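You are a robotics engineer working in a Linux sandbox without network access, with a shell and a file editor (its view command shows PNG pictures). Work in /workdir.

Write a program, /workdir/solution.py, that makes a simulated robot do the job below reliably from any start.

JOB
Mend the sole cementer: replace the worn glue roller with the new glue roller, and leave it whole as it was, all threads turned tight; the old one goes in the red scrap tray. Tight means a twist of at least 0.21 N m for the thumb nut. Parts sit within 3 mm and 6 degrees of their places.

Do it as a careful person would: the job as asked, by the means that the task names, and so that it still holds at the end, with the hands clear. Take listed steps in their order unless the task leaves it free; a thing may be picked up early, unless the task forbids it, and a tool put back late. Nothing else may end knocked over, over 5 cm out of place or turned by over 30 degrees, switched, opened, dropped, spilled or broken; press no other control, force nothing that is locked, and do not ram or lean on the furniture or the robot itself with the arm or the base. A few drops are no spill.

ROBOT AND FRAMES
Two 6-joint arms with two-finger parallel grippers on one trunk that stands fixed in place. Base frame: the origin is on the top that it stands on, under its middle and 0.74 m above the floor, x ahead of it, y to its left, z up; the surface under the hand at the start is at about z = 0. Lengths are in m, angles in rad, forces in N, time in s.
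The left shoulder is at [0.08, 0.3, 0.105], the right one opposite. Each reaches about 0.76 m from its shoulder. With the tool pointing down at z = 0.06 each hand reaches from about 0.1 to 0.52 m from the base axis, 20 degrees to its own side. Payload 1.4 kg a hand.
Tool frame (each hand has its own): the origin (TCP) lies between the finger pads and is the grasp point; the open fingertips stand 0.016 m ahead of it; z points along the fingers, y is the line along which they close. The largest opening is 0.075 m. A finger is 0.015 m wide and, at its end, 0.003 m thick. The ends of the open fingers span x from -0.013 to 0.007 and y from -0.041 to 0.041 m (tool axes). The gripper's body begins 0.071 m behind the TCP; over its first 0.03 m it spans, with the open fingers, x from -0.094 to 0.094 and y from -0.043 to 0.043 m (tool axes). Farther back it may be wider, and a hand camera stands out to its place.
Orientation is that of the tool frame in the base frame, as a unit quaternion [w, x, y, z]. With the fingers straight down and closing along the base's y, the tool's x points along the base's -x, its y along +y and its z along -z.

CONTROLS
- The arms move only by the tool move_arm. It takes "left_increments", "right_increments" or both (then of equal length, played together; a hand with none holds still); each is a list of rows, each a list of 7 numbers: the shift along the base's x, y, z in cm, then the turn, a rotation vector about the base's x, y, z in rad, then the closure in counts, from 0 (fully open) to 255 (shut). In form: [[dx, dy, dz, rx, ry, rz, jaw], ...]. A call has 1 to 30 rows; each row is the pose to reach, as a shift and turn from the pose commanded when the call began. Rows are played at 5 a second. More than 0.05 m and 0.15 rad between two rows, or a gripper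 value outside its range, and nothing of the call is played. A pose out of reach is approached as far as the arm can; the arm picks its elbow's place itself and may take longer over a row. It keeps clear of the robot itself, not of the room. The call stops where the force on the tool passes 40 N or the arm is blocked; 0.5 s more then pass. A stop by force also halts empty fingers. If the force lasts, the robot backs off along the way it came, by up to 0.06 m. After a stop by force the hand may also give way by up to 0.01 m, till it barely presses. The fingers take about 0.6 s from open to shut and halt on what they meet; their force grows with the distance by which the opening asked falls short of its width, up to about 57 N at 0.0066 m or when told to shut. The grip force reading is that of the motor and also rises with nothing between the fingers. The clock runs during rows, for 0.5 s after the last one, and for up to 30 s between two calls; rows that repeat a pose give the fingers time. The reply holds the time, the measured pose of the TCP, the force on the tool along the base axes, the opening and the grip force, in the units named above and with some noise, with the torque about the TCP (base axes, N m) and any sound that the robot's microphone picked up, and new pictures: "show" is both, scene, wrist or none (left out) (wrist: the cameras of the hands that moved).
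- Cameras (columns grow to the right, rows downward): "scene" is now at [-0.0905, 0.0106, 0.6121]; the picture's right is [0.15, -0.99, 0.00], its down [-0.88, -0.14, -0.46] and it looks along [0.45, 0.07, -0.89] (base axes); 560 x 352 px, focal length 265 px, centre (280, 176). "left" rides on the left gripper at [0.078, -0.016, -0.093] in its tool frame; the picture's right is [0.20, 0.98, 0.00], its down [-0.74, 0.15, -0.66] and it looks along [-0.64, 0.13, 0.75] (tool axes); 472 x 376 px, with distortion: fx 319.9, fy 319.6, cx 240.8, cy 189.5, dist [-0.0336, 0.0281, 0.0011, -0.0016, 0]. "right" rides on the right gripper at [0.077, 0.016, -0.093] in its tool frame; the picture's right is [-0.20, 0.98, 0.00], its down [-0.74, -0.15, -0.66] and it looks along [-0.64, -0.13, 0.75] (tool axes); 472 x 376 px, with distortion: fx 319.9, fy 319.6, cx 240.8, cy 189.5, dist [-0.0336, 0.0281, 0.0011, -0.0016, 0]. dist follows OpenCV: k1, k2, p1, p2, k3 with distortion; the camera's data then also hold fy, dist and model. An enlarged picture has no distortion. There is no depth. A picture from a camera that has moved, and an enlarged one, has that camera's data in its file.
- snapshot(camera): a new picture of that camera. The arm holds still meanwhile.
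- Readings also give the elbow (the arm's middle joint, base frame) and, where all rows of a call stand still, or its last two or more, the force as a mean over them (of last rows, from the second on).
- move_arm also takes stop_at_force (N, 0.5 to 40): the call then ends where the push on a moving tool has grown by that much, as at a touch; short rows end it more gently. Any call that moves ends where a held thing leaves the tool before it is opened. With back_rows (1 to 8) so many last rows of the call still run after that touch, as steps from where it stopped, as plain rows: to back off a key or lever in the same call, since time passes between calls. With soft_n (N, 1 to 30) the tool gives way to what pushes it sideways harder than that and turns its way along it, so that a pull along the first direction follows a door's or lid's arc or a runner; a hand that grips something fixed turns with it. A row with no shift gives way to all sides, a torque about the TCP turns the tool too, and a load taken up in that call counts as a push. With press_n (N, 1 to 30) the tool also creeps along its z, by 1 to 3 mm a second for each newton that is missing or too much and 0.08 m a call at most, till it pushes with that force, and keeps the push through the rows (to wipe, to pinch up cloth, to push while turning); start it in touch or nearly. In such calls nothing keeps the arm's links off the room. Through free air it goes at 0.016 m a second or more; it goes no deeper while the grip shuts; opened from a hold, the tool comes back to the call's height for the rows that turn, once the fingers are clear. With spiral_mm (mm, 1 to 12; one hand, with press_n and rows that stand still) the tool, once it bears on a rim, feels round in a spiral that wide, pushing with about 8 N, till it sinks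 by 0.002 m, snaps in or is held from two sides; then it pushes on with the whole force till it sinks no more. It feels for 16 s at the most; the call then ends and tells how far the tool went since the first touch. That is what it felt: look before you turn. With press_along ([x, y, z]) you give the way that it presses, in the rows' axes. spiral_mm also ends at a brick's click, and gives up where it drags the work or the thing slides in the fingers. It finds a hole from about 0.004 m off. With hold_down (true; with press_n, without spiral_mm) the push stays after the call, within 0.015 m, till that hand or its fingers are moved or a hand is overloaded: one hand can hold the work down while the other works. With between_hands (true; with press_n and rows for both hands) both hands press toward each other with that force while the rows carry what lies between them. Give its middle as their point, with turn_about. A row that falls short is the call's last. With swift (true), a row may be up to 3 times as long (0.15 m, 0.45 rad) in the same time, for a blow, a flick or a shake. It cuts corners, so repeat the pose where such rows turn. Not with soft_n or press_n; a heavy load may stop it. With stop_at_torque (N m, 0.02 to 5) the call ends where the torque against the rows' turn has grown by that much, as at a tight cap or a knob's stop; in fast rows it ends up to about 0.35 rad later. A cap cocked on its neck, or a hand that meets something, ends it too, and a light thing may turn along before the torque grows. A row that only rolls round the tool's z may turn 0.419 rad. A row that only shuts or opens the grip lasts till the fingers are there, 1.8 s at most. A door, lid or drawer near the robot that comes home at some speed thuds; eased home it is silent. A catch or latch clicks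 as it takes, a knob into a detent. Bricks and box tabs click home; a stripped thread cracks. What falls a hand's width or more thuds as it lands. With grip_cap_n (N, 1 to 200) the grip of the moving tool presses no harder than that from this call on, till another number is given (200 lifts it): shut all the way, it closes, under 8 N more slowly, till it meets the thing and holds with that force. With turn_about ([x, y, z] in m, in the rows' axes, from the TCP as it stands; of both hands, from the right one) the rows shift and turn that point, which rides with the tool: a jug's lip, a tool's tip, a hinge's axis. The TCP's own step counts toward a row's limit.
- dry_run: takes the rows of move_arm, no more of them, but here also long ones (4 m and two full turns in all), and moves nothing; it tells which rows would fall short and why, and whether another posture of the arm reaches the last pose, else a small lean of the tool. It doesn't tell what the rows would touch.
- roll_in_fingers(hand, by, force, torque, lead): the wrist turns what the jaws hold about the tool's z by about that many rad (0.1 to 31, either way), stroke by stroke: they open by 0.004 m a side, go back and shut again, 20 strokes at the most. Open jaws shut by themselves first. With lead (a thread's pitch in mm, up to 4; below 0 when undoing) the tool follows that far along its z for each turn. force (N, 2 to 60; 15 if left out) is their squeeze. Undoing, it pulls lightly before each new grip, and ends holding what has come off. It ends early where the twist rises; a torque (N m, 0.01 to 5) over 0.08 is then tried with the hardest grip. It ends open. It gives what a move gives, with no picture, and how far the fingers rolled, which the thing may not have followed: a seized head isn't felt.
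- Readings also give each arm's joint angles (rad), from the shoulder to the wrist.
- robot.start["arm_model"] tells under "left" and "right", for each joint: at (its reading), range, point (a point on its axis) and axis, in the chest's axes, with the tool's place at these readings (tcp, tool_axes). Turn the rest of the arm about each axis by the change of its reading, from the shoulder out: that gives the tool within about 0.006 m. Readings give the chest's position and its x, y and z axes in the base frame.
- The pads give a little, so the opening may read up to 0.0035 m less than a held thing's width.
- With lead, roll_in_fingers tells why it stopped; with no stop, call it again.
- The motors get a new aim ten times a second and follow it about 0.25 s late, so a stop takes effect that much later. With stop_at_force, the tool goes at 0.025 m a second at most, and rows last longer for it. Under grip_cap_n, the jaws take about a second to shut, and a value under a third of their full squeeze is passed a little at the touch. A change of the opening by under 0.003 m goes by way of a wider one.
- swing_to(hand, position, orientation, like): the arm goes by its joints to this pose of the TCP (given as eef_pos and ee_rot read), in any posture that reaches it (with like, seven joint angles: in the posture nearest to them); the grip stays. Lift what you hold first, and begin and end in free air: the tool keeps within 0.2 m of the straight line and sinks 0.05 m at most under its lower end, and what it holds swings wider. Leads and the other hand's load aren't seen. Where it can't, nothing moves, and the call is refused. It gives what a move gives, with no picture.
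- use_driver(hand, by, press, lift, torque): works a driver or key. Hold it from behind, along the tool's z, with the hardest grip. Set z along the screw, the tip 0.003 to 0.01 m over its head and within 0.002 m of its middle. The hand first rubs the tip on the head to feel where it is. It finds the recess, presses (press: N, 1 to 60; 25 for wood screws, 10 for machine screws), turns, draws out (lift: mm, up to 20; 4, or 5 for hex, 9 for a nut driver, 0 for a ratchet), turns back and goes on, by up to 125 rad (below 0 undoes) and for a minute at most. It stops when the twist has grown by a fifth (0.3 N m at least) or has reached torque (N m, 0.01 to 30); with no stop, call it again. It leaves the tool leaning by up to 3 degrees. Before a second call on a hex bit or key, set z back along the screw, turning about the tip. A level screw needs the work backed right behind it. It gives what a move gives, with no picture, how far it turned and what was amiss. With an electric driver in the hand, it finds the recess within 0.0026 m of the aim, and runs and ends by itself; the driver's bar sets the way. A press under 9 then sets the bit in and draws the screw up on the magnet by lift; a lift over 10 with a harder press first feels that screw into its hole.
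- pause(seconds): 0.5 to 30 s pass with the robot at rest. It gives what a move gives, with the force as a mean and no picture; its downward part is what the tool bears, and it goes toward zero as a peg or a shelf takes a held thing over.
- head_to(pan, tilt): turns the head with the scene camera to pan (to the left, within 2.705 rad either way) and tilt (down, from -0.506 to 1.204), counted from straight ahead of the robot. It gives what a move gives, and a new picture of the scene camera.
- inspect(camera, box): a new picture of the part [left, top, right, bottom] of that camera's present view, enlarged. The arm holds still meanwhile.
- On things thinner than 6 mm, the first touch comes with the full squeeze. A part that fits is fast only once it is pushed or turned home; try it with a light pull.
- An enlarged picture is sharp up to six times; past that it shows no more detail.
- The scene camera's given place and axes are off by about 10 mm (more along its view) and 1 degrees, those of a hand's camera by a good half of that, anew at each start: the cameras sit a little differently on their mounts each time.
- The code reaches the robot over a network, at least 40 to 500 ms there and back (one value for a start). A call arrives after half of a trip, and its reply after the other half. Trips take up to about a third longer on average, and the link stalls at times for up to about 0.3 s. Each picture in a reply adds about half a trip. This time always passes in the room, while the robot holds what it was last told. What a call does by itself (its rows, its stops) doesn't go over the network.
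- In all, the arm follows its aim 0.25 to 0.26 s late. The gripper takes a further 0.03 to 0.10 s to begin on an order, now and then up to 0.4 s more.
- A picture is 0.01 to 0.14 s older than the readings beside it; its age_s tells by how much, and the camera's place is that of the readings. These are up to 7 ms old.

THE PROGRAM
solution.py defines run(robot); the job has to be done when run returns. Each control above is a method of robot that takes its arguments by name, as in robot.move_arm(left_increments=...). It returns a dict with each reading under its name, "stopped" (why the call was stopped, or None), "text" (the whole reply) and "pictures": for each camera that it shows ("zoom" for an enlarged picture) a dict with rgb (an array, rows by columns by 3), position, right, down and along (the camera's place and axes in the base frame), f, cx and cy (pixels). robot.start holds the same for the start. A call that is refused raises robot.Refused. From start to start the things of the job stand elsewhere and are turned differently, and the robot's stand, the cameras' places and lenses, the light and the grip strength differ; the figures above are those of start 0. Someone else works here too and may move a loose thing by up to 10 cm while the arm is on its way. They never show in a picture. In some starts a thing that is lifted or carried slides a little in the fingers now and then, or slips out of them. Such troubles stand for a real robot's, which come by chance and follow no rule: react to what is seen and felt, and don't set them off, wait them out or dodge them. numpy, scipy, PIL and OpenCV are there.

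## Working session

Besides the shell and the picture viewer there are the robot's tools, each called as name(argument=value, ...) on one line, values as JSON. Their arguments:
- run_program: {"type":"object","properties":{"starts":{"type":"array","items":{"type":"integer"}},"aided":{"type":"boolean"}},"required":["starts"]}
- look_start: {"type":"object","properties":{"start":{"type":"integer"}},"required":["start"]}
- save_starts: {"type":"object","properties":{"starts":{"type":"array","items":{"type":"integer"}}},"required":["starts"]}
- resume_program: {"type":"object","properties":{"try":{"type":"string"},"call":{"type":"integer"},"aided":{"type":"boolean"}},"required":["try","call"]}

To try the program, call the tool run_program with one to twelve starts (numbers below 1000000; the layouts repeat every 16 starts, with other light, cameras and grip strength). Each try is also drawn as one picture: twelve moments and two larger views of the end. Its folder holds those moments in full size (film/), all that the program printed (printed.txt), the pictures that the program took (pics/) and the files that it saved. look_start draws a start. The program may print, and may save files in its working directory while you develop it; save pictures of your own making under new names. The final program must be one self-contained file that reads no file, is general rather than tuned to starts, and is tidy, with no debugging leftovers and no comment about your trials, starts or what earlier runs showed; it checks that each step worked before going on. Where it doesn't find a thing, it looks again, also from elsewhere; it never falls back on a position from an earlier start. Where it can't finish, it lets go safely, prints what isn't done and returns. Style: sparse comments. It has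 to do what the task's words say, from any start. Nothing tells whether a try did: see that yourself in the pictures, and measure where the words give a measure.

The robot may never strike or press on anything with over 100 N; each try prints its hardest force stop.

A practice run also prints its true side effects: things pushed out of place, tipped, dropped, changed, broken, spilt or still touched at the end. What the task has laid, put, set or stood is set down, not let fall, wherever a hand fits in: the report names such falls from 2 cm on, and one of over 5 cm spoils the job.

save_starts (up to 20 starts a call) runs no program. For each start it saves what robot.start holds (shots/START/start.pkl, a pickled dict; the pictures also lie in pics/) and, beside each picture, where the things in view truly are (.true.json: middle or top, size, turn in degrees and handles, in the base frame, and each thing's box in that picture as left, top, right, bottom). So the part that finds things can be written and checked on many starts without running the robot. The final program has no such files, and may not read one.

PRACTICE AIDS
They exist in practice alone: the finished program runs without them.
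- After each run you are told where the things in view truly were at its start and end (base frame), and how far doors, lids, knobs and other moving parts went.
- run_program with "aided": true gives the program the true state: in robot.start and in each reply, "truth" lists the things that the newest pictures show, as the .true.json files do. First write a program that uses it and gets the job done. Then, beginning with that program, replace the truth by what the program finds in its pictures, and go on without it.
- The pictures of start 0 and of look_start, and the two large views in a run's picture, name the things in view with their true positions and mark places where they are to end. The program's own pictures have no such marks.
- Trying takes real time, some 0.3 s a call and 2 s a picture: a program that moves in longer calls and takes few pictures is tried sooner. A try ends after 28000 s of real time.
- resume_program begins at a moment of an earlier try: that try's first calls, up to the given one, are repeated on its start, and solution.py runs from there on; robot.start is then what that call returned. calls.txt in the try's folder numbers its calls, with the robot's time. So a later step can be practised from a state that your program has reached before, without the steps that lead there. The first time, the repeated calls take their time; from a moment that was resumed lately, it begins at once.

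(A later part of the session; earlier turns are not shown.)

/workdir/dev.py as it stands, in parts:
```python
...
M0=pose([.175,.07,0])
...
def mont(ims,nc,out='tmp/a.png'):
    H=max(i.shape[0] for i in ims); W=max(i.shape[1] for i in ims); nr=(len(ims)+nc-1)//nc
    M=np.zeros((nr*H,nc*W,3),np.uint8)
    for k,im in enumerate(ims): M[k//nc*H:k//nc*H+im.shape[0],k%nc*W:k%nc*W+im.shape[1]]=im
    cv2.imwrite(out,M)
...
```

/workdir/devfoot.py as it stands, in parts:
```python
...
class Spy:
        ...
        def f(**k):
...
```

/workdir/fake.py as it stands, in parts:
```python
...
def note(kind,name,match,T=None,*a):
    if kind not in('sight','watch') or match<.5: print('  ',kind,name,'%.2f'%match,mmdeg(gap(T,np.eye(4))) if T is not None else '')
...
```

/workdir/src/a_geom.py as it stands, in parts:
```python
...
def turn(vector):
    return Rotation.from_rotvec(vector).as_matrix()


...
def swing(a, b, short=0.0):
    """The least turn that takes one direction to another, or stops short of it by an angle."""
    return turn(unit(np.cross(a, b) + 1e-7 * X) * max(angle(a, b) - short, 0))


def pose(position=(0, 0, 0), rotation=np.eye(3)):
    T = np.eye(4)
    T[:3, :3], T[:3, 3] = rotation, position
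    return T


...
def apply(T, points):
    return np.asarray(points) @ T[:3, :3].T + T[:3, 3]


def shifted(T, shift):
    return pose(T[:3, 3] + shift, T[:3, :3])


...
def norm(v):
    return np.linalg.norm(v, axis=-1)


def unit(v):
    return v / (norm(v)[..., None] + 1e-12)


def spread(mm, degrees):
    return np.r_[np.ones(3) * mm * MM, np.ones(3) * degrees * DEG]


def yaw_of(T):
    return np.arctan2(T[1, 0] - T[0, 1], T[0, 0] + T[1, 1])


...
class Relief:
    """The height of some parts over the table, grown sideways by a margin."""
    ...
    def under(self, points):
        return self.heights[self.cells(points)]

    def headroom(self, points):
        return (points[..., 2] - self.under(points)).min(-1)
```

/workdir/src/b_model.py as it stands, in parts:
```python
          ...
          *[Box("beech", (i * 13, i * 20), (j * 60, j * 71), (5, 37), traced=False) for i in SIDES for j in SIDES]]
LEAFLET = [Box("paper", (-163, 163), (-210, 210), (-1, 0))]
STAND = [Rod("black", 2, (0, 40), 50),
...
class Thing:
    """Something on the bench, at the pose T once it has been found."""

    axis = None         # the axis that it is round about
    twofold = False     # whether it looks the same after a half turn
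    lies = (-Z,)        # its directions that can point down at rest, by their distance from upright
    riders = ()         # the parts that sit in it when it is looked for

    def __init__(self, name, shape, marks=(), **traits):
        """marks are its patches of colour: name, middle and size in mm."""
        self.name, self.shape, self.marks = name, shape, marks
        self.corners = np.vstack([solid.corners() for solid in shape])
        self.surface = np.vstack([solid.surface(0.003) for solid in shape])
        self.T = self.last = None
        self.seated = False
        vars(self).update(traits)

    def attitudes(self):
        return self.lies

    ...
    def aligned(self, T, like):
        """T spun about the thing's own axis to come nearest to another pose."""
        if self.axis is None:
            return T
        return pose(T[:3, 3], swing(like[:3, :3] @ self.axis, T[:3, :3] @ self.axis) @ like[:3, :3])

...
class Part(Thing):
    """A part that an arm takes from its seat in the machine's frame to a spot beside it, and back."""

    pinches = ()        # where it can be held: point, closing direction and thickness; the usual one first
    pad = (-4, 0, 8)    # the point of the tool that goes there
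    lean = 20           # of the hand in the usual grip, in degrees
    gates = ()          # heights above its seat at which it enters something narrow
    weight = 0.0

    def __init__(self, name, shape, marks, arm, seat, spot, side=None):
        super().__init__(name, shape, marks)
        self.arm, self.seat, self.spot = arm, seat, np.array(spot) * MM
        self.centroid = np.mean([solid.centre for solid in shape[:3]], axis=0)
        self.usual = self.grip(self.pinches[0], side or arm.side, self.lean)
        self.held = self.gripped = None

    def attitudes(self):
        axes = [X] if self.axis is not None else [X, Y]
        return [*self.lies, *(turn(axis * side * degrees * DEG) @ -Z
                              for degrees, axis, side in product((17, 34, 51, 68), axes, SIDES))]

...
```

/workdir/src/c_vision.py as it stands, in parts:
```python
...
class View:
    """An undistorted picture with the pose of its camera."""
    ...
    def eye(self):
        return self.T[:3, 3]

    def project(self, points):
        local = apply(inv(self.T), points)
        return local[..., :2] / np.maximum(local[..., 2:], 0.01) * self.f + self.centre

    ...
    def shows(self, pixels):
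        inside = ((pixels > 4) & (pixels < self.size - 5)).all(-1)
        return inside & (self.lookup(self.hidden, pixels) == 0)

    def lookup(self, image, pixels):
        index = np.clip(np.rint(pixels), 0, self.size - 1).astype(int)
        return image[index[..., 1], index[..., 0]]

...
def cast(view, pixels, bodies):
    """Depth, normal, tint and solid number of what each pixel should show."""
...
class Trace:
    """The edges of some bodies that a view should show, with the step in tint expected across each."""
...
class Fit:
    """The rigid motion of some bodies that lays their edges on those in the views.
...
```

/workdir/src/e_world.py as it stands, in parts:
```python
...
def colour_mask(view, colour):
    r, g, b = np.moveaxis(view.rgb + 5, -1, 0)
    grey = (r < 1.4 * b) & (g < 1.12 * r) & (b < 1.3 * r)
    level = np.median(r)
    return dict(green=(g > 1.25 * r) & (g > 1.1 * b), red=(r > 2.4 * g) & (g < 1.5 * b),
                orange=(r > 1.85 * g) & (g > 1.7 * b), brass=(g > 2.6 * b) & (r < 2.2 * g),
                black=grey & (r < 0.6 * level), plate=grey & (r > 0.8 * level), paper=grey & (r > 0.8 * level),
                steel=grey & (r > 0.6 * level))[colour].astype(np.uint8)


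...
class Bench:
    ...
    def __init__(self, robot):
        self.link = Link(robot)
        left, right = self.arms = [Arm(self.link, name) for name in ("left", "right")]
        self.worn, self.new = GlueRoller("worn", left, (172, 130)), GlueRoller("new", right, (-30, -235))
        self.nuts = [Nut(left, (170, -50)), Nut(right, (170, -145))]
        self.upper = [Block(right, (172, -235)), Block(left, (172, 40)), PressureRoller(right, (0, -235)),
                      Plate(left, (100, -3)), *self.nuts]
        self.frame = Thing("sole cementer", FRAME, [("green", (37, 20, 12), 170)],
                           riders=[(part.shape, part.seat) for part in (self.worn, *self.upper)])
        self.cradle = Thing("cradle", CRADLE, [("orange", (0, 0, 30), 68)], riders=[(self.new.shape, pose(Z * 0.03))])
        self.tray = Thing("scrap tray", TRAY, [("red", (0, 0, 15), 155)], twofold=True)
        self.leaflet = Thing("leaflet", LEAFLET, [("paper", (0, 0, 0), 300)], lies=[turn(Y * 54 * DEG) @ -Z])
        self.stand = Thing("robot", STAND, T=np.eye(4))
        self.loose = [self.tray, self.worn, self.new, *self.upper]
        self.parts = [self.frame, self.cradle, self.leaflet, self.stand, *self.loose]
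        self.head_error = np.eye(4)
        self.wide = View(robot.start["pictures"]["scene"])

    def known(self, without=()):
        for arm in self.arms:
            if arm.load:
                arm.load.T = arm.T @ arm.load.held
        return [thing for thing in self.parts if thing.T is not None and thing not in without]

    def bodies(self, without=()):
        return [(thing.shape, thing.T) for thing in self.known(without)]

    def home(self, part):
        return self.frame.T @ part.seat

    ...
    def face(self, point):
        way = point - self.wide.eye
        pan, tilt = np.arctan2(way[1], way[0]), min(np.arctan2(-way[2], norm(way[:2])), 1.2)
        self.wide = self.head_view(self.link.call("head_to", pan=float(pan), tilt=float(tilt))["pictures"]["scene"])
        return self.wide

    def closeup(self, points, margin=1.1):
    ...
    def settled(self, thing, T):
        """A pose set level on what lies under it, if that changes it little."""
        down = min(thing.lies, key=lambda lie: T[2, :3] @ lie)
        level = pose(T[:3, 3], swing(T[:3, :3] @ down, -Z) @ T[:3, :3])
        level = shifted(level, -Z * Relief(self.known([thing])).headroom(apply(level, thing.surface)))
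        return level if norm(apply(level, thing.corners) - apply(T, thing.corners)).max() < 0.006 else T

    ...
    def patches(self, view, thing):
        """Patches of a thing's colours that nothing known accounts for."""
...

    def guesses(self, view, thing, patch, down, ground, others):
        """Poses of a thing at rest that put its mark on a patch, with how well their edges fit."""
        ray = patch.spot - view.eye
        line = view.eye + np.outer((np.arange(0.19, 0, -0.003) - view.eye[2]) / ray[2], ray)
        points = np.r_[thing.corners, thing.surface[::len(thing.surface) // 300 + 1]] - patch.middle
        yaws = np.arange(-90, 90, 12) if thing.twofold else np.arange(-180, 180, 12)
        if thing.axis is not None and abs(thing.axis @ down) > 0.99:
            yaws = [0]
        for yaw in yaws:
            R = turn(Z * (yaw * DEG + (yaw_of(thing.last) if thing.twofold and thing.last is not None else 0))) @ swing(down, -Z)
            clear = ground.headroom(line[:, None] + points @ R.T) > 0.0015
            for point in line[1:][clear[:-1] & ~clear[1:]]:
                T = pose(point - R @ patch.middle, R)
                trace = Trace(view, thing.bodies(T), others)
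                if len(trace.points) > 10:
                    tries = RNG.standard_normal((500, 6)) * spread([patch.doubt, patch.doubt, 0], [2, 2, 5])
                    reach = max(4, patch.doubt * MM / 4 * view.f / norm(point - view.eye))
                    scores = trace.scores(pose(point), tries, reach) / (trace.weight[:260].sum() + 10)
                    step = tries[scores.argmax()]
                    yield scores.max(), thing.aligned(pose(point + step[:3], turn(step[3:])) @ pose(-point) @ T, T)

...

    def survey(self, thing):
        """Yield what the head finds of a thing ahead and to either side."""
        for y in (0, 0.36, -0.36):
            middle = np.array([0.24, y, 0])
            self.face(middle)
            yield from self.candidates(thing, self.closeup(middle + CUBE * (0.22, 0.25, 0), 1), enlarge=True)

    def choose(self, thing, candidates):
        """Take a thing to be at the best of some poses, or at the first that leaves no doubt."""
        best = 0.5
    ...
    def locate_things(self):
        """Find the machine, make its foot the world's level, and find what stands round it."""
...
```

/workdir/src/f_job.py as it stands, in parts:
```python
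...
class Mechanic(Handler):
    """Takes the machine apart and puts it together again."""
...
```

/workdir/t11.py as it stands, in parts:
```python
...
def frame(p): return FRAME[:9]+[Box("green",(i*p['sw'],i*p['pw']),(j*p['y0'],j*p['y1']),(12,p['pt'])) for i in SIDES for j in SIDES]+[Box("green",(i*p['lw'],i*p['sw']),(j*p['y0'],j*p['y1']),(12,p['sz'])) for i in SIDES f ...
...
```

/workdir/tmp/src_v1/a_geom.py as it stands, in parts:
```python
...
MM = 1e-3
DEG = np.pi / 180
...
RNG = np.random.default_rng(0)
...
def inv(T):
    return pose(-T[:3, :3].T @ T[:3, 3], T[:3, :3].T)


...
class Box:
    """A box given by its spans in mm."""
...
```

View /workdir/tmp/a.png

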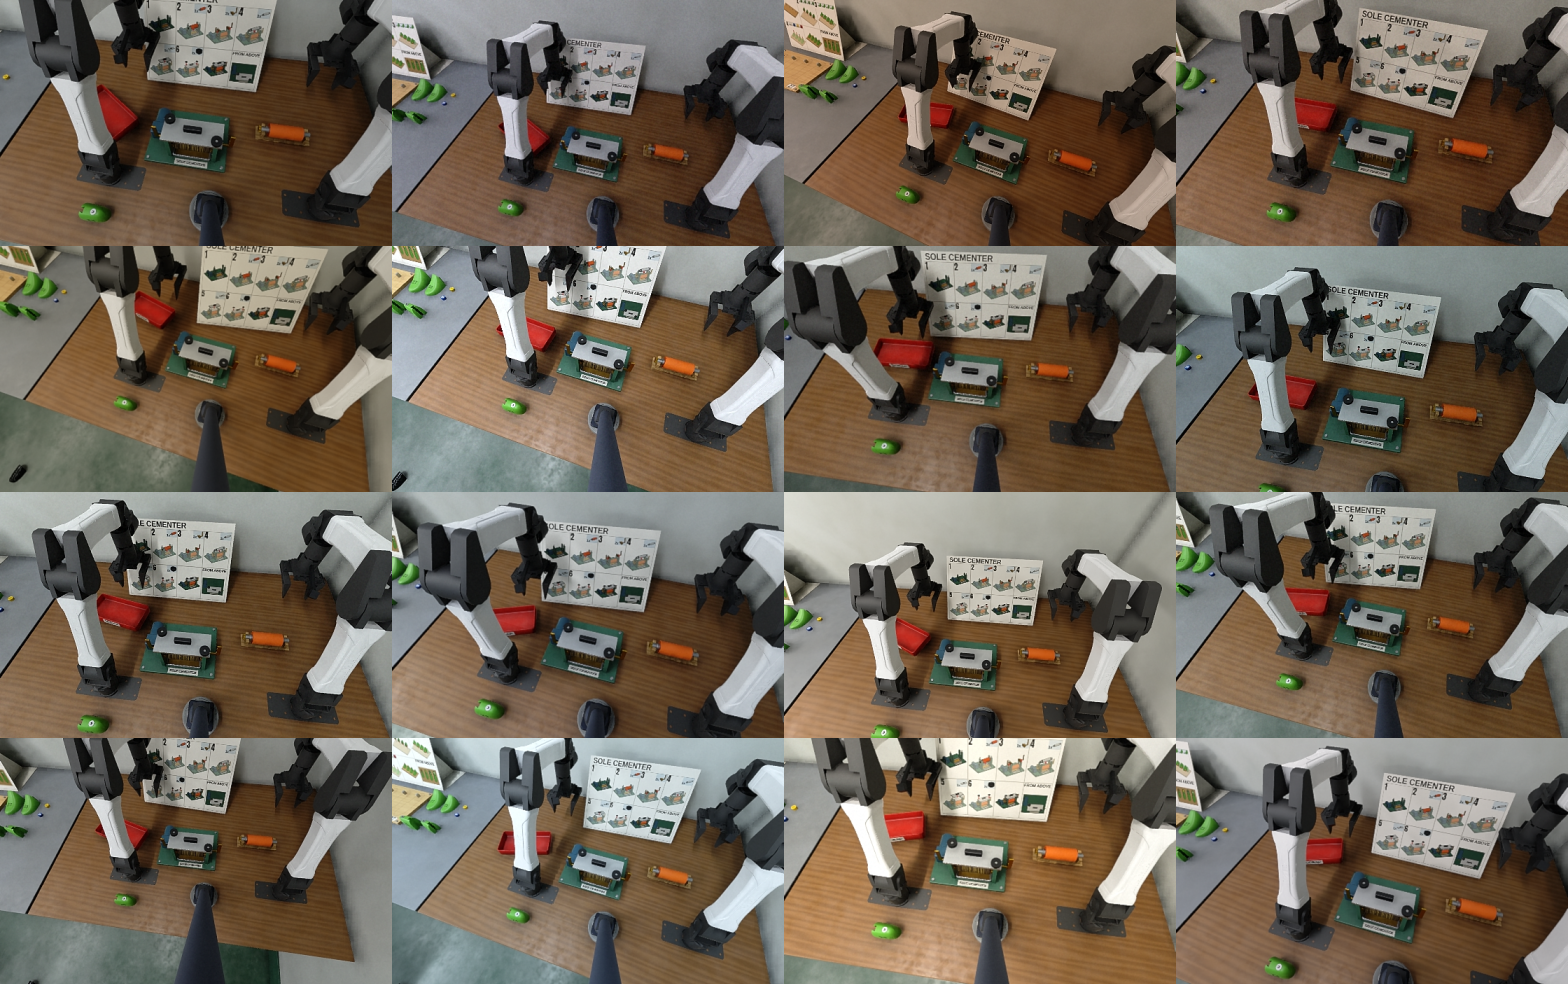

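```bash
cd /workdir && python3 - <<'EOF'
p='src/e_world.py'; s=open(p).read()
a=s.index("    def guesses("); b=s.index("    def survey(")
s=s[:a]+'''    def guesses(self, view, thing, patch, down, ground):
        """Yield poses of a thing at rest that put its mark on a patch, with how well their edges fit."""
        ray, others = patch.spot - view.eye, self.bodies([thing])
        line = view.eye + np.outer((np.arange(0.19, 0, -0.003) - view.eye[2]) / ray[2], ray)
        points = np.r_[thing.corners, thing.sample] - patch.middle
        yaws = np.arange(-180, 180, 12) * DEG
        if thing.twofold:
            yaws = yaws[::2] / 2 + (0 if thing.last is None else yaw_of(thing.last))
        if thing.axis is not None and abs(thing.axis @ down) > 0.99:
            yaws = [0]
        for yaw in yaws:
            R = turn(Z * yaw) @ swing(down, -Z)
            air = np.array([ground.headroom(line[:, None] + points @ R.T),
                            line[:, 2] + (points @ R[2]).min() - ground.under(line)])
            lands = (air[:, :-1] > 0.0015) & (air[:, 1:] <= 0.0015) & (air[:, 1:] > -0.005)
            for point in line[1:][lands.any(0)]:
                T = pose(point - R @ patch.middle, R)
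                trace = Trace(view, thing.bodies(T), others)
                if len(trace.points) > 10:
                    tries = RNG.standard_normal((500, 6)) * spread([patch.doubt, patch.doubt, 0], [1, 1, 5])
                    reach = max(4, patch.doubt * MM / 4 * view.f / norm(point - view.eye))
                    scores = trace.scores(pose(point), tries, reach) / (trace.weight[:260].sum() + 10)
                    step = tries[scores.argmax()]
                    yield scores.max(), thing.aligned(pose(point + step[:3], turn(step[3:])) @ pose(-point) @ T, T)

    def rate(self, view, thing, T, doubt):
        """Fit a pose to a view and rate it by its edges, the colours between them and how much of it shows."""
        others = self.bodies([thing])
        doubt = spread([doubt, doubt, 4], [thing.wobble, thing.wobble, 5])
        fit = Fit([view], thing.bodies(T), pose(T[:3, 3]), doubt, others)
        T = thing.aligned(fit.motion @ T, T)
        pixels = view.project(apply(T, thing.sample))
        (near, _, own, _), (far, _, behind, _) = (cast(view, pixels, bodies) for bodies in (thing.bodies(T), others))
        seen, tints = view.shows(pixels) & (near < far), view.lookup(view.tint, pixels)
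        alike = (seen & (norm(tints - own) < norm(tints - behind) + 0.1)).sum() / (seen.sum() + 1)
        return fit.count / (fit.expected + 10) * min(1, alike / 0.7) * min(1, seen.mean() / 0.55) ** 0.5, T

    def find(self, view, thing, patch):
        """The pose of a thing that best explains a patch, with its rating."""
        ground, results = Relief(self.known([thing])), [(0, None)]
        for down in thing.attitudes():
            guesses = sorted(self.guesses(view, thing, patch, down, ground), key=lambda guess: -guess[0])
            results += [self.rate(view, thing, T, 4 + patch.doubt / 3) for _, T in guesses[:3]]
        match, T = max(results, key=lambda result: result[0])
        note("find", f"{thing.name} odd={patch.oddness:.1f}", match, T, view, thing.bodies(T) if T is not None else None, self.bodies([thing]))
        return match, T

    def candidates(self, thing, view, enlarge=False):
        """Yield rated poses at which a view may show a thing."""
        places = [] if thing.last is None else [self.settled(thing, thing.last)]
        if places and isinstance(thing, Part) and norm((thing.last - self.home(thing))[:2, 3]) < 0.05:
            places.append(shifted(self.home(thing), Z * 0.004))
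        for T in places:
            close = self.closeup(apply(T, thing.corners), 2) if enlarge else view
            match, T = self.rate(close, thing, T, 5)
            note("recall", thing.name, match, T, close, thing.bodies(T), self.bodies([thing]))
            yield match, T
        for patch in sorted(self.patches(view, thing), key=lambda patch: patch.oddness)[:4]:
            around = patch.spot + unit(CUBE) * norm(thing.corners - patch.middle).max()
            yield self.find(self.closeup(around, 1.5) if enlarge else view, thing, patch)

'''+s[b:]
s=s.replace('''        for y in (0, 0.36, -0.36):
            middle = np.array([0.24, y, 0])
            self.face(middle)
            yield from self.candidates(thing, self.closeup(middle + CUBE * (0.22, 0.25, 0), 1), enlarge=True)
''','''        for y in (0, 0.36, -0.36):
            middle = np.array([0.24, y, 0])
            view = self.face(middle)
            if isinstance(thing, Part):
                view = self.closeup(middle + CUBE * (0.22, 0.25, 0), 1)
            yield from self.candidates(thing, view, enlarge=thing is not self.leaflet)
''')
open(p,'w').write(s)
p='src/b_model.py'; s=open(p).read()
s=s.replace("        self.T = self.last = None\n","        self.sample = RNG.permutation(self.surface)[:300]\n        self.T = self.last = None\n")
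s=s.replace("    riders = () ","    wobble = 1.5        # by how many degrees it may be off these\n    riders = () ")
s=s.replace("    weight = 0.0\n","    weight, wobble = 0.0, 5\n")
open(p,'w').write(s)
EOF
cat > t16.py <<'EOF'
# head search on saved start pictures (warped)
from fake import *
import dev
class Warp:
    class Refused(Exception): pass
    def __init__(s,k):
        s.start=pickle.load(open(f'shots/{k}/start.pkl','rb')); s.p=s.start['pictures']['scene']; s.v=View(s.p); s.T=s.v.read
    def pic(s,f,c):
        K=lambda f,c:np.array([[f,0,c[0]-.5],[0,f,c[1]-.5],[0,0,1]]); T=s.T
        H=K(f,c)@T[:3,:3].T@s.v.read[:3,:3]@np.linalg.inv(K(s.p['f'],(s.p['cx'],s.p['cy'])))
        return dict(rgb=cv2.warpPerspective(np.uint8(s.p['rgb']),H,(560,352),flags=cv2.INTER_CUBIC,borderMode=cv2.BORDER_REPLICATE),position=T[:3,3],right=T[:3,0],down=T[:3,1],along=T[:3,2],f=f,cx=c[0],cy=c[1])
    def head_to(s,pan,tilt):
        s.T=pose(s.T[:3,3],turn(Z*pan)@turn(Y*tilt)@np.array([-Y,-Z,X]).T); return dict(pictures=dict(scene=s.pic(s.p['f'],(280,176))))
    def inspect(s,camera,box):
        k=min(560/(box[2]-box[0]),1.6); m=np.array([box[0]+box[2],box[1]+box[3]])/2
        return dict(pictures=dict(zoom=s.pic(s.p['f']*k,(np.array([280,176])-m)*k+(280,176))))
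L=[]
dev.note=lambda kind,name,match,*a: L.append('%s %.2f'%(name[:4],match))
for k in sys.argv[1:]:
    L.clear(); t=time.time(); b=Mechanic(Warp(k)); tr={t['name']:t for t in json.load(open(f'shots/{k}/pics/000_scene.true.json'))['things']}
    try: b.locate_things(); b.choose(b.tray,b.survey(b.tray))
    except Trouble as e: print(k,e,L); continue
    W=M0@inv(b.frame.T); o=[]
    for p in (b.new,b.leaflet,b.tray):
        o.append('None' if p.T is None or p.name not in tr else str(np.int32(np.r_[((W@p.T)[:3,3]-tr[p.name]['centre'])/MM,(yaw_of(W@p.T)/DEG-tr[p.name]['yaw']-90+90)%(180 if p is b.tray else 360)-90])))
    print(k,'f',int(b.wide.f),*o,*L,'%.0fs'%(time.time()-t))
EOF
(python3 t16.py $(seq 1000 1015) > tmp/o1.txt 2>&1 &) ; python3 t16.py $(seq 1016 1031) > tmp/o2.txt 2>&1; sleep 20; cat tmp/o1.txt tmp/o2.txt | sed 's/  */ /g'
```

```text
1000 f 222 [ 1 -3 0 0] None [ -2 -1 -17 0] sole 0.75 0.76 crad 0.53 crad 0.56 crad 0.55 leaf 0.28 leaf 0.22 scra 0.59 scra 0.58 scra 0.58 8s
1001 f 280 [ 0 -4 0 181] None [ 0 1 -17 1] sole 0.77 0.78 crad 0.62 crad 0.58 crad 0.63 leaf 0.08 scra 0.64 scra 0.62 7s
1002 f 258 [ 0 -2 0 -1] None [ 2 0 -17 0] sole 0.73 0.76 crad 0.54 crad 0.52 crad 0.11 crad 0.49 crad 0.28 leaf 0.19 scra 0.59 scra 0.55 scra 0.58 8s
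1003 f 271 [ 0 -4 0 -1] None [ 0 -9 -17 0] sole 0.70 0.77 crad 0.55 crad 0.54 crad 0.54 scra 0.61 scra 0.58 scra 0.19 7s
1004 f 247 [0 0 0 0] None None sole 0.09 sole 0.77 0.80 crad 0.67 crad 0.64 crad 0.68 leaf 0.28 leaf 0.16 leaf 0.15 leaf 0.43 scra 0.34 scra 0.35 11s
1005 f 209 [-4 -7 0 3] None None sole 0.81 0.81 crad 0.55 crad 0.58 crad 0.58 scra 0.42 scra 0.13 6s
1006 f 209 [ 0 -3 0 2] None None sole 0.72 0.79 crad 0.56 crad 0.35 crad 0.47 crad 0.49 crad 0.33 crad 0.35 scra 0.40 scra 0.39 scra 0.42 9s
1007 f 240 [-5 -9 0 0] None [ 15 17 -17 -8] sole 0.78 0.78 crad 0.51 crad 0.40 crad 0.54 crad 0.21 crad 0.54 crad 0.41 leaf 0.20 scra 0.54 scra 0.54 scra 0.43 10s
1008 f 289 [ 0 -5 0 2] None None sole 0.77 0.78 crad 0.60 crad 0.61 crad 0.61 leaf 0.02 scra 0.42 scra 0.42 8s
1009 f 236 [-1 -2 0 1] None None sole 0.78 0.78 crad 0.53 crad 0.54 crad 0.54 leaf 0.23 scra 0.23 scra 0.24 8s
1010 f 247 [ 0 -3 0 3] None None sole 0.73 0.77 crad 0.36 crad 0.57 crad 0.23 crad 0.11 crad 0.26 crad 0.18 crad 0.26 crad 0.21 crad 0.21 crad 0.30 crad 0.54 crad 0.27 scra 0.30 scra 0.31 scra 0.26 14s
1011 f 280 [ 4 -4 0 0] None [ -7 -1 -17 1] sole 0.77 0.78 crad 0.61 crad 0.17 crad 0.36 crad 0.07 crad 0.33 crad 0.67 crad 0.17 crad 0.68 leaf 0.03 scra 0.54 scra 0.54 11s
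1012 f 230 [-3 -9 0 2] None [ 5 5 -17 -1] sole 0.77 0.77 crad 0.55 crad 0.30 crad 0.37 crad 0.32 crad 0.54 crad 0.32 crad 0.23 crad 0.34 crad 0.56 crad 0.37 crad 0.10 crad 0.34 scra 0.60 scra 0.60 scra 0.36 13s
1013 f 242 [-1 -3 0 0] None None sole 0.79 0.80 crad 0.61 crad 0.60 crad 0.59 leaf 0.42 leaf 0.26 scra 0.43 scra 0.39 8s
1014 f 261 [-2 -3 0 -2] None [ 2 0 -17 -1] sole 0.75 0.76 crad 0.52 crad 0.53 crad 0.15 crad 0.55 leaf 0.39 scra 0.61 scra 0.60 scra 0.59 10s
1015 f 280 [ 0 -2 0 0] None None sole 0.78 0.80 crad 0.65 crad 0.73 leaf 0.18 scra 0.40 scra 0.48 6s
1016 f 269 [ 1 -3 0 -1] None [ 0 0 -17 0] sole 0.79 0.81 crad 0.61 crad 0.65 crad 0.64 leaf 0.25 scra 0.64 scra 0.61 scra 0.64 7s
1017 f 275 [-1 -4 0 0] [ 0 -5 0 0] [ 5 1 -17 0] sole 0.77 0.78 crad 0.59 crad 0.57 crad 0.55 leaf 0.75 scra 0.52 scra 0.49 7s
1018 f 237 [ 0 -1 0 3] None [ 0 -3 -17 0] sole 0.08 sole 0.73 0.77 crad 0.65 crad 0.65 crad 0.61 scra 0.60 scra 0.59 scra 0.54 10s
1019 f 248 [ 0 -5 0 1] None [ 5 3 -17 -2] sole 0.79 0.79 crad 0.58 crad 0.61 crad 0.59 leaf 0.34 scra 0.64 scra 0.64 7s
1020 f 223 [0 7 0 2] None None sole 0.71 0.78 crad 0.56 crad 0.55 crad 0.58 leaf 0.39 scra 0.48 scra 0.47 scra 0.40 7s
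1021 f 233 [-2 -3 0 2] None None sole 0.79 0.80 crad 0.59 crad 0.66 crad 0.59 leaf 0.28 leaf 0.24 scra 0.38 scra 0.05 8s
1022 f 275 [ 4 -6 0 0] [ 0 -7 0 0] [ -3 2 -17 1] sole 0.75 0.75 crad 0.62 crad 0.71 leaf 0.07 leaf 0.63 scra 0.61 scra 0.62 7s
1023 f 273 [ 1 -4 0 0] None [ 0 17 -17 -5] sole 0.76 0.78 crad 0.70 leaf 0.39 scra 0.52 scra 0.54 6s
1024 f 250 [ 0 10 0 182] None [ -2 -10 -17 0] sole 0.72 0.75 crad 0.60 crad 0.56 crad 0.60 scra 0.52 scra 0.49 6s
1025 f 226 [-2 -3 0 3] None None sole 0.78 0.79 crad 0.59 crad 0.50 crad 0.20 crad 0.58 scra 0.37 scra 0.33 8s
1026 f 241 [-5 3 0 -4] None None sole 0.70 0.78 crad 0.53 crad 0.56 crad 0.12 crad 0.52 scra 0.26 scra 0.27 scra 0.31 8s
1027 f 209 [ 1 -4 0 185] None [ 0 3 -17 0] sole 0.10 sole 0.81 0.81 crad 0.62 crad 0.63 crad 0.62 leaf 0.25 leaf 0.20 scra 0.56 scra 0.58 scra 0.56 11s
1028 f 230 [ 1 -6 0 1] None [ -4 0 -17 -2] sole 0.80 0.81 crad 0.51 crad 0.58 crad 0.58 leaf 0.46 scra 0.60 scra 0.63 scra 0.65 6s
1029 f 282 [ 0 -5 0 0] [-1 -2 1 0] None sole 0.10 sole 0.79 0.80 crad 0.67 crad 0.65 crad 0.64 leaf 0.76 scra 0.36 scra 0.42 11s
1030 f 251 [-1 -3 0 1] None [ 4 2 -17 0] sole 0.77 0.79 crad 0.51 crad 0.53 crad 0.53 leaf 0.33 scra 0.65 scra 0.61 scra 0.60 9s
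1031 f 280 [ 2 -1 0 0] None None sole 0.77 0.80 crad 0.61 crad 0.69 scra 0.47 scra 0.43 7s
```

```bash
cd /workdir && python3 - <<'EOF'
from dev import *
import json
ims=[]
for k in (1017,1029,1011,1023,1001,1015):
    s=pickle.load(open(f'shots/{k}/start.pkl','rb')); v=View(s['pictures']['scene']); t={t['name']:t for t in json.load(open(f'shots/{k}/pics/000_scene.true.json'))['things']}['leaflet']
    T=pose(t['centre'],turn(Z*(t['yaw']+90)*DEG)@turn(-Y*54*DEG)); f=Fit([v],[(LEAFLET,T)],T,spread(15,1.5)); T=f.motion@T
    g=np.stack(np.meshgrid(np.arange(200,-200,-1),np.arange(250,-250,-1),indexing='ij'),-1); P=apply(T,np.concatenate([g,0*g[...,:1]],-1)*MM)
    m=v.project(P).astype(np.float32); im=cv2.remap(v.rgb,m,None,cv2.INTER_CUBIC); mk=cv2.remap(cv2.morphologyEx(colour_mask(v,'green'),cv2.MORPH_CLOSE,np.ones((5,5))),m,None,cv2.INTER_NEAREST)
    _,_,st,c=cv2.connectedComponentsWithStats(mk); i=st[1:,4].argmax()+1; print(k,f.match,200-c[i][1],250-c[i][0],st[i,4]**.5)
    im=np.clip(im,0,255).astype(np.uint8)[...,::-1].copy(); cv2.drawContours(im,cv2.findContours(mk,1,1)[0],-1,(0,0,255)); ims.append(im)
mont(ims,3)
EOF
```

```text
1017 0.5080610069314154 -84.1174134997164 -154.33182076006807 41.98809355043403
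1029 0.5163508477953753 -83.00439453125 -153.2119140625 45.254833995939045
1011 0.5551191993925552 -82.92299465240643 -153.9385026737968 43.243496620879306
1023 0.5408101237081955 -77.7624080882353 -187.13465073529414 46.647615158762406
1001 0.7829655848009597 -83.36496718828874 -154.33316506814742 44.50842616853577
1015 0.5530255446543119 -87.04087072412261 -157.38782763216346 47.44470465710583
```

View /workdir/tmp/a.png

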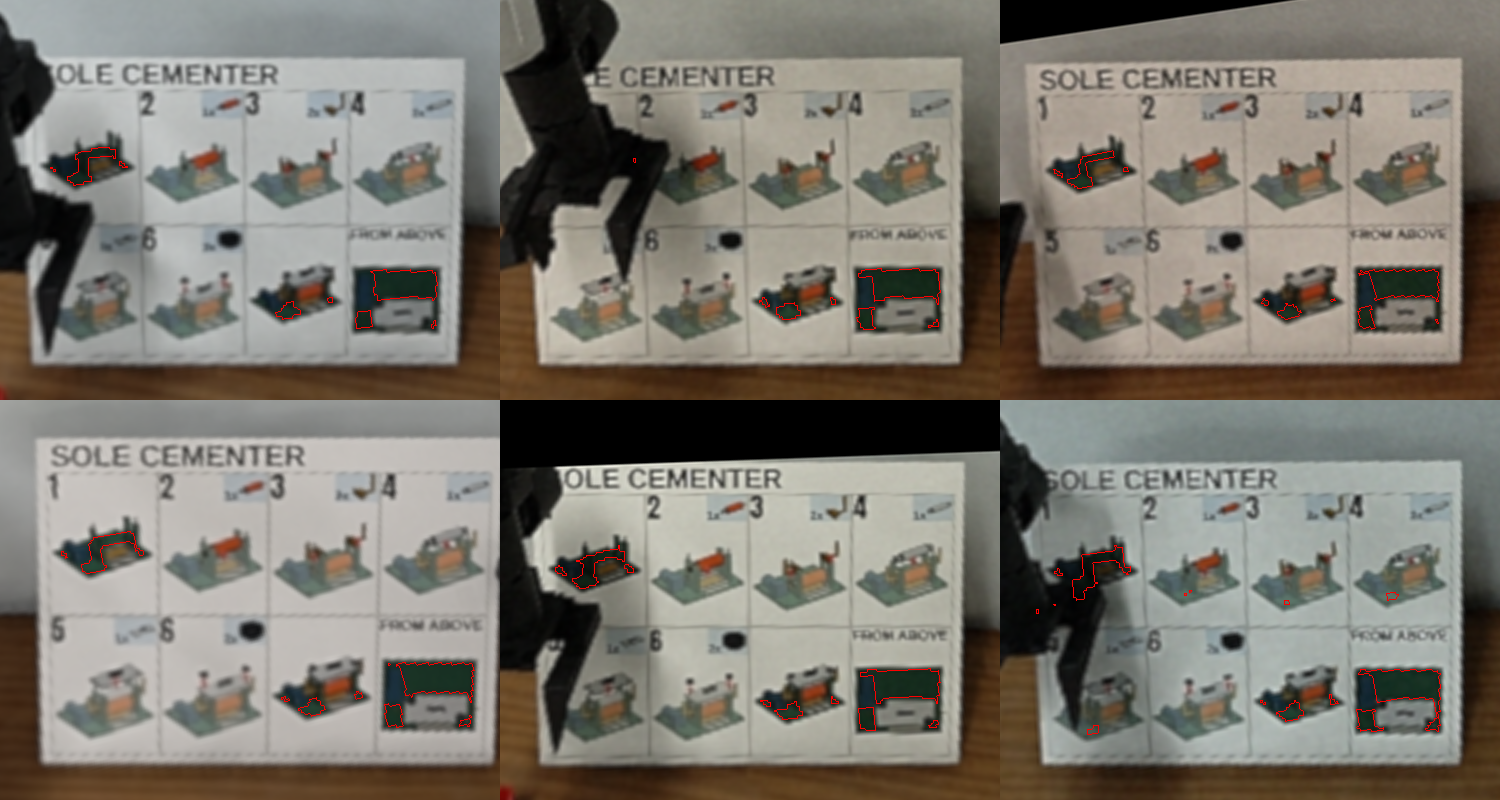

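```bash
cd /workdir && python3 - <<'EOF'
p='src/b_model.py'; s=open(p).read()
s=s.replace('LEAFLET = [Box("paper", (-163, 163), (-210, 210), (-1, 0))]','LEAFLET = [Box("paper", (-163, 140), (-210, 210), (-1, 0)), Box("green", (-133, -66), (-190, -103), (0, 0.3))]')
open(p,'w').write(s)
p='src/e_world.py'; s=open(p).read()
s=s.replace('[("paper", (0, 0, 0), 300)]','[("green", (-84, -154, 0), 45)]').replace(" paper=grey & (r > 0.8 * level),","")
open(p,'w').write(s)
EOF
(python3 t16.py $(seq 1000 1015) > tmp/o1.txt 2>&1 &) ; python3 t16.py $(seq 1016 1031) > tmp/o2.txt 2>&1; sleep 25; cat tmp/o1.txt tmp/o2.txt | sed 's/  */ /g; s/\(crad\|scra\) [0-9.]* //g'
```

```text
1000 f 222 [ 1 -3 0 0] [-1 -2 4 0] [ 0 0 -17 0] sole 0.76 0.76 leaf 0.70 8s
1001 f 280 [-2 -3 0 3] [ 4 -4 0 0] [ 0 1 -17 0] sole 0.77 0.78 leaf 0.75 9s
1002 f 258 [ 0 -3 0 0] [-3 -8 4 0] [ 3 0 -17 0] sole 0.74 0.76 leaf 0.64 leaf 0.13 leaf 0.28 leaf 0.32 leaf 0.07 leaf 0.70 14s
1003 f 271 [ 0 -4 0 0] [-3 -4 5 1] [ 2 -9 -17 0] sole 0.71 0.78 leaf 0.70 10s
1004 f 247 [ 1 -1 0 0] [0 0 3 0] None sole 0.10 sole 0.78 0.79 leaf 0.73 11s
1005 f 209 [-2 -6 0 3] [-3 -9 0 0] None sole 0.80 0.81 leaf 0.60 leaf 0.09 leaf 0.33 leaf 0.32 leaf 0.10 leaf 0.60 leaf 0.32 leaf 0.26 leaf 0.67 leaf 0.32 13s
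1006 f 209 [-1 2 0 4] [ -3 -11 5 0] None sole 0.73 0.78 leaf 0.65 leaf 0.29 leaf 0.63 leaf 0.32 leaf 0.11 leaf 0.67 leaf 0.34 leaf 0.66 leaf 0.42 15s
1007 f 240 [ 0 -5 0 0] [ -5 -11 0 0] [ 15 15 -17 -5] sole 0.77 0.78 leaf 0.62 leaf 0.07 leaf 0.33 leaf 0.65 leaf 0.07 leaf 0.55 leaf 0.57 leaf 0.32 leaf 0.69 17s
1008 f 289 [ 0 -5 0 0] [ 2 -3 0 0] None sole 0.77 0.78 leaf 0.82 8s
1009 f 236 [ 0 -1 0 2] [ 1 -3 1 0] None sole 0.78 0.78 leaf 0.73 8s
1010 f 247 [ 0 -3 0 2] [ 0 -1 0 0] None sole 0.74 0.77 leaf 0.76 15s
1011 f 280 [ 3 -4 0 0] [-3 -3 4 0] [ 0 0 -17 0] sole 0.78 0.78 leaf 0.76 11s
1012 f 230 [-1 -8 0 2] [-8 -9 9 0] [ 5 3 -17 0] sole 0.77 0.76 leaf 0.64 leaf 0.09 leaf 0.36 leaf 0.63 leaf 0.07 leaf 0.33 leaf 0.51 leaf 0.67 leaf 0.39 18s
1013 f 242 [ 0 -3 0 0] [-3 -7 2 0] None sole 0.79 0.80 leaf 0.67 leaf 0.27 leaf 0.61 leaf 0.21 leaf 0.17 leaf 0.68 leaf 0.68 leaf 0.27 leaf 0.71 12s
1014 f 261 [-2 -3 0 -3] [-3 -5 6 0] [ 2 1 -17 0] sole 0.75 0.76 leaf 0.69 9s
1015 f 280 [ 0 -1 0 1] [ 0 -3 3 0] None sole 0.78 0.80 leaf 0.85 6s
1016 f 269 [ 0 -2 0 0] [-2 -2 4 0] [ 0 0 -17 0] sole 0.79 0.81 leaf 0.84 8s
1017 f 275 [-1 -3 0 0] [ 3 -3 0 0] None sole 0.77 0.78 leaf 0.82 8s
1018 f 237 [ 0 -2 0 3] [-4 -9 4 0] [ 0 -3 -17 0] sole 0.07 sole 0.73 0.77 leaf 0.65 leaf 0.65 leaf 0.32 leaf 0.69 16s
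1019 f 248 [-2 -5 0 1] [-1 -4 3 0] [ 5 3 -17 -2] sole 0.78 0.79 leaf 0.70 9s
1020 f 223 [-2 3 0 2] [-1 10 3 0] None sole 0.70 0.78 leaf 0.63 leaf 0.12 leaf 0.62 leaf 0.26 leaf 0.11 leaf 0.65 leaf 0.30 leaf 0.66 leaf 0.24 14s
1021 f 233 [-3 -3 0 0] [ 1 -9 0 0] None sole 0.79 0.80 leaf 0.63 leaf 0.23 leaf 0.62 leaf 0.35 leaf 0.18 leaf 0.61 leaf 0.51 leaf 0.34 leaf 0.64 leaf 0.62 leaf 0.36 14s
1022 f 275 [ 0 -5 0 -1] [ 0 -5 4 0] [ -2 3 -17 1] sole 0.76 0.75 leaf 0.73 8s
1023 f 273 [ 2 -14 0 180] [-3 -5 5 0] [ 4 17 -17 -2] sole 0.76 0.77 leaf 0.69 10s
1024 f 250 [-1 5 0 0] [ 1 -1 0 0] [ -2 -11 -17 0] sole 0.73 0.77 leaf 0.71 7s
1025 f 226 [-2 -3 0 4] [ 7 -8 0 0] None sole 0.78 0.79 leaf 0.66 leaf 0.08 leaf 0.28 leaf 0.62 leaf 0.16 leaf 0.64 leaf 0.30 leaf 0.70 13s
1026 f 241 [-4 10 0 2] [0 0 0 0] None sole 0.70 0.78 leaf 0.72 8s
1027 f 209 [ 0 -4 0 2] [-4 0 0 0] [ 0 1 -17 0] sole 0.10 sole 0.80 0.80 leaf 0.67 leaf 0.59 leaf 0.68 11s
1028 f 230 [ 3 -7 0 0] [-5 0 7 0] [ -3 1 -17 -2] sole 0.79 0.80 leaf 0.68 leaf 0.10 leaf 0.61 leaf 0.44 leaf 0.10 leaf 0.41 leaf 0.43 leaf 0.62 leaf 0.55 leaf 0.32 12s
1029 f 282 [ 0 -5 0 0] [ 0 -4 2 0] None sole 0.11 sole 0.79 0.81 leaf 0.84 11s
1030 f 251 [-1 -3 0 1] [-4 -5 7 0] [ 2 -1 -17 -1] sole 0.77 0.78 leaf 0.65 leaf 0.15 leaf 0.49 leaf 0.27 leaf 0.10 leaf 0.69 12s
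1031 f 280 [ 3 -1 0 0] [ 0 -3 0 0] None sole 0.77 0.79 leaf 0.78 7s
```

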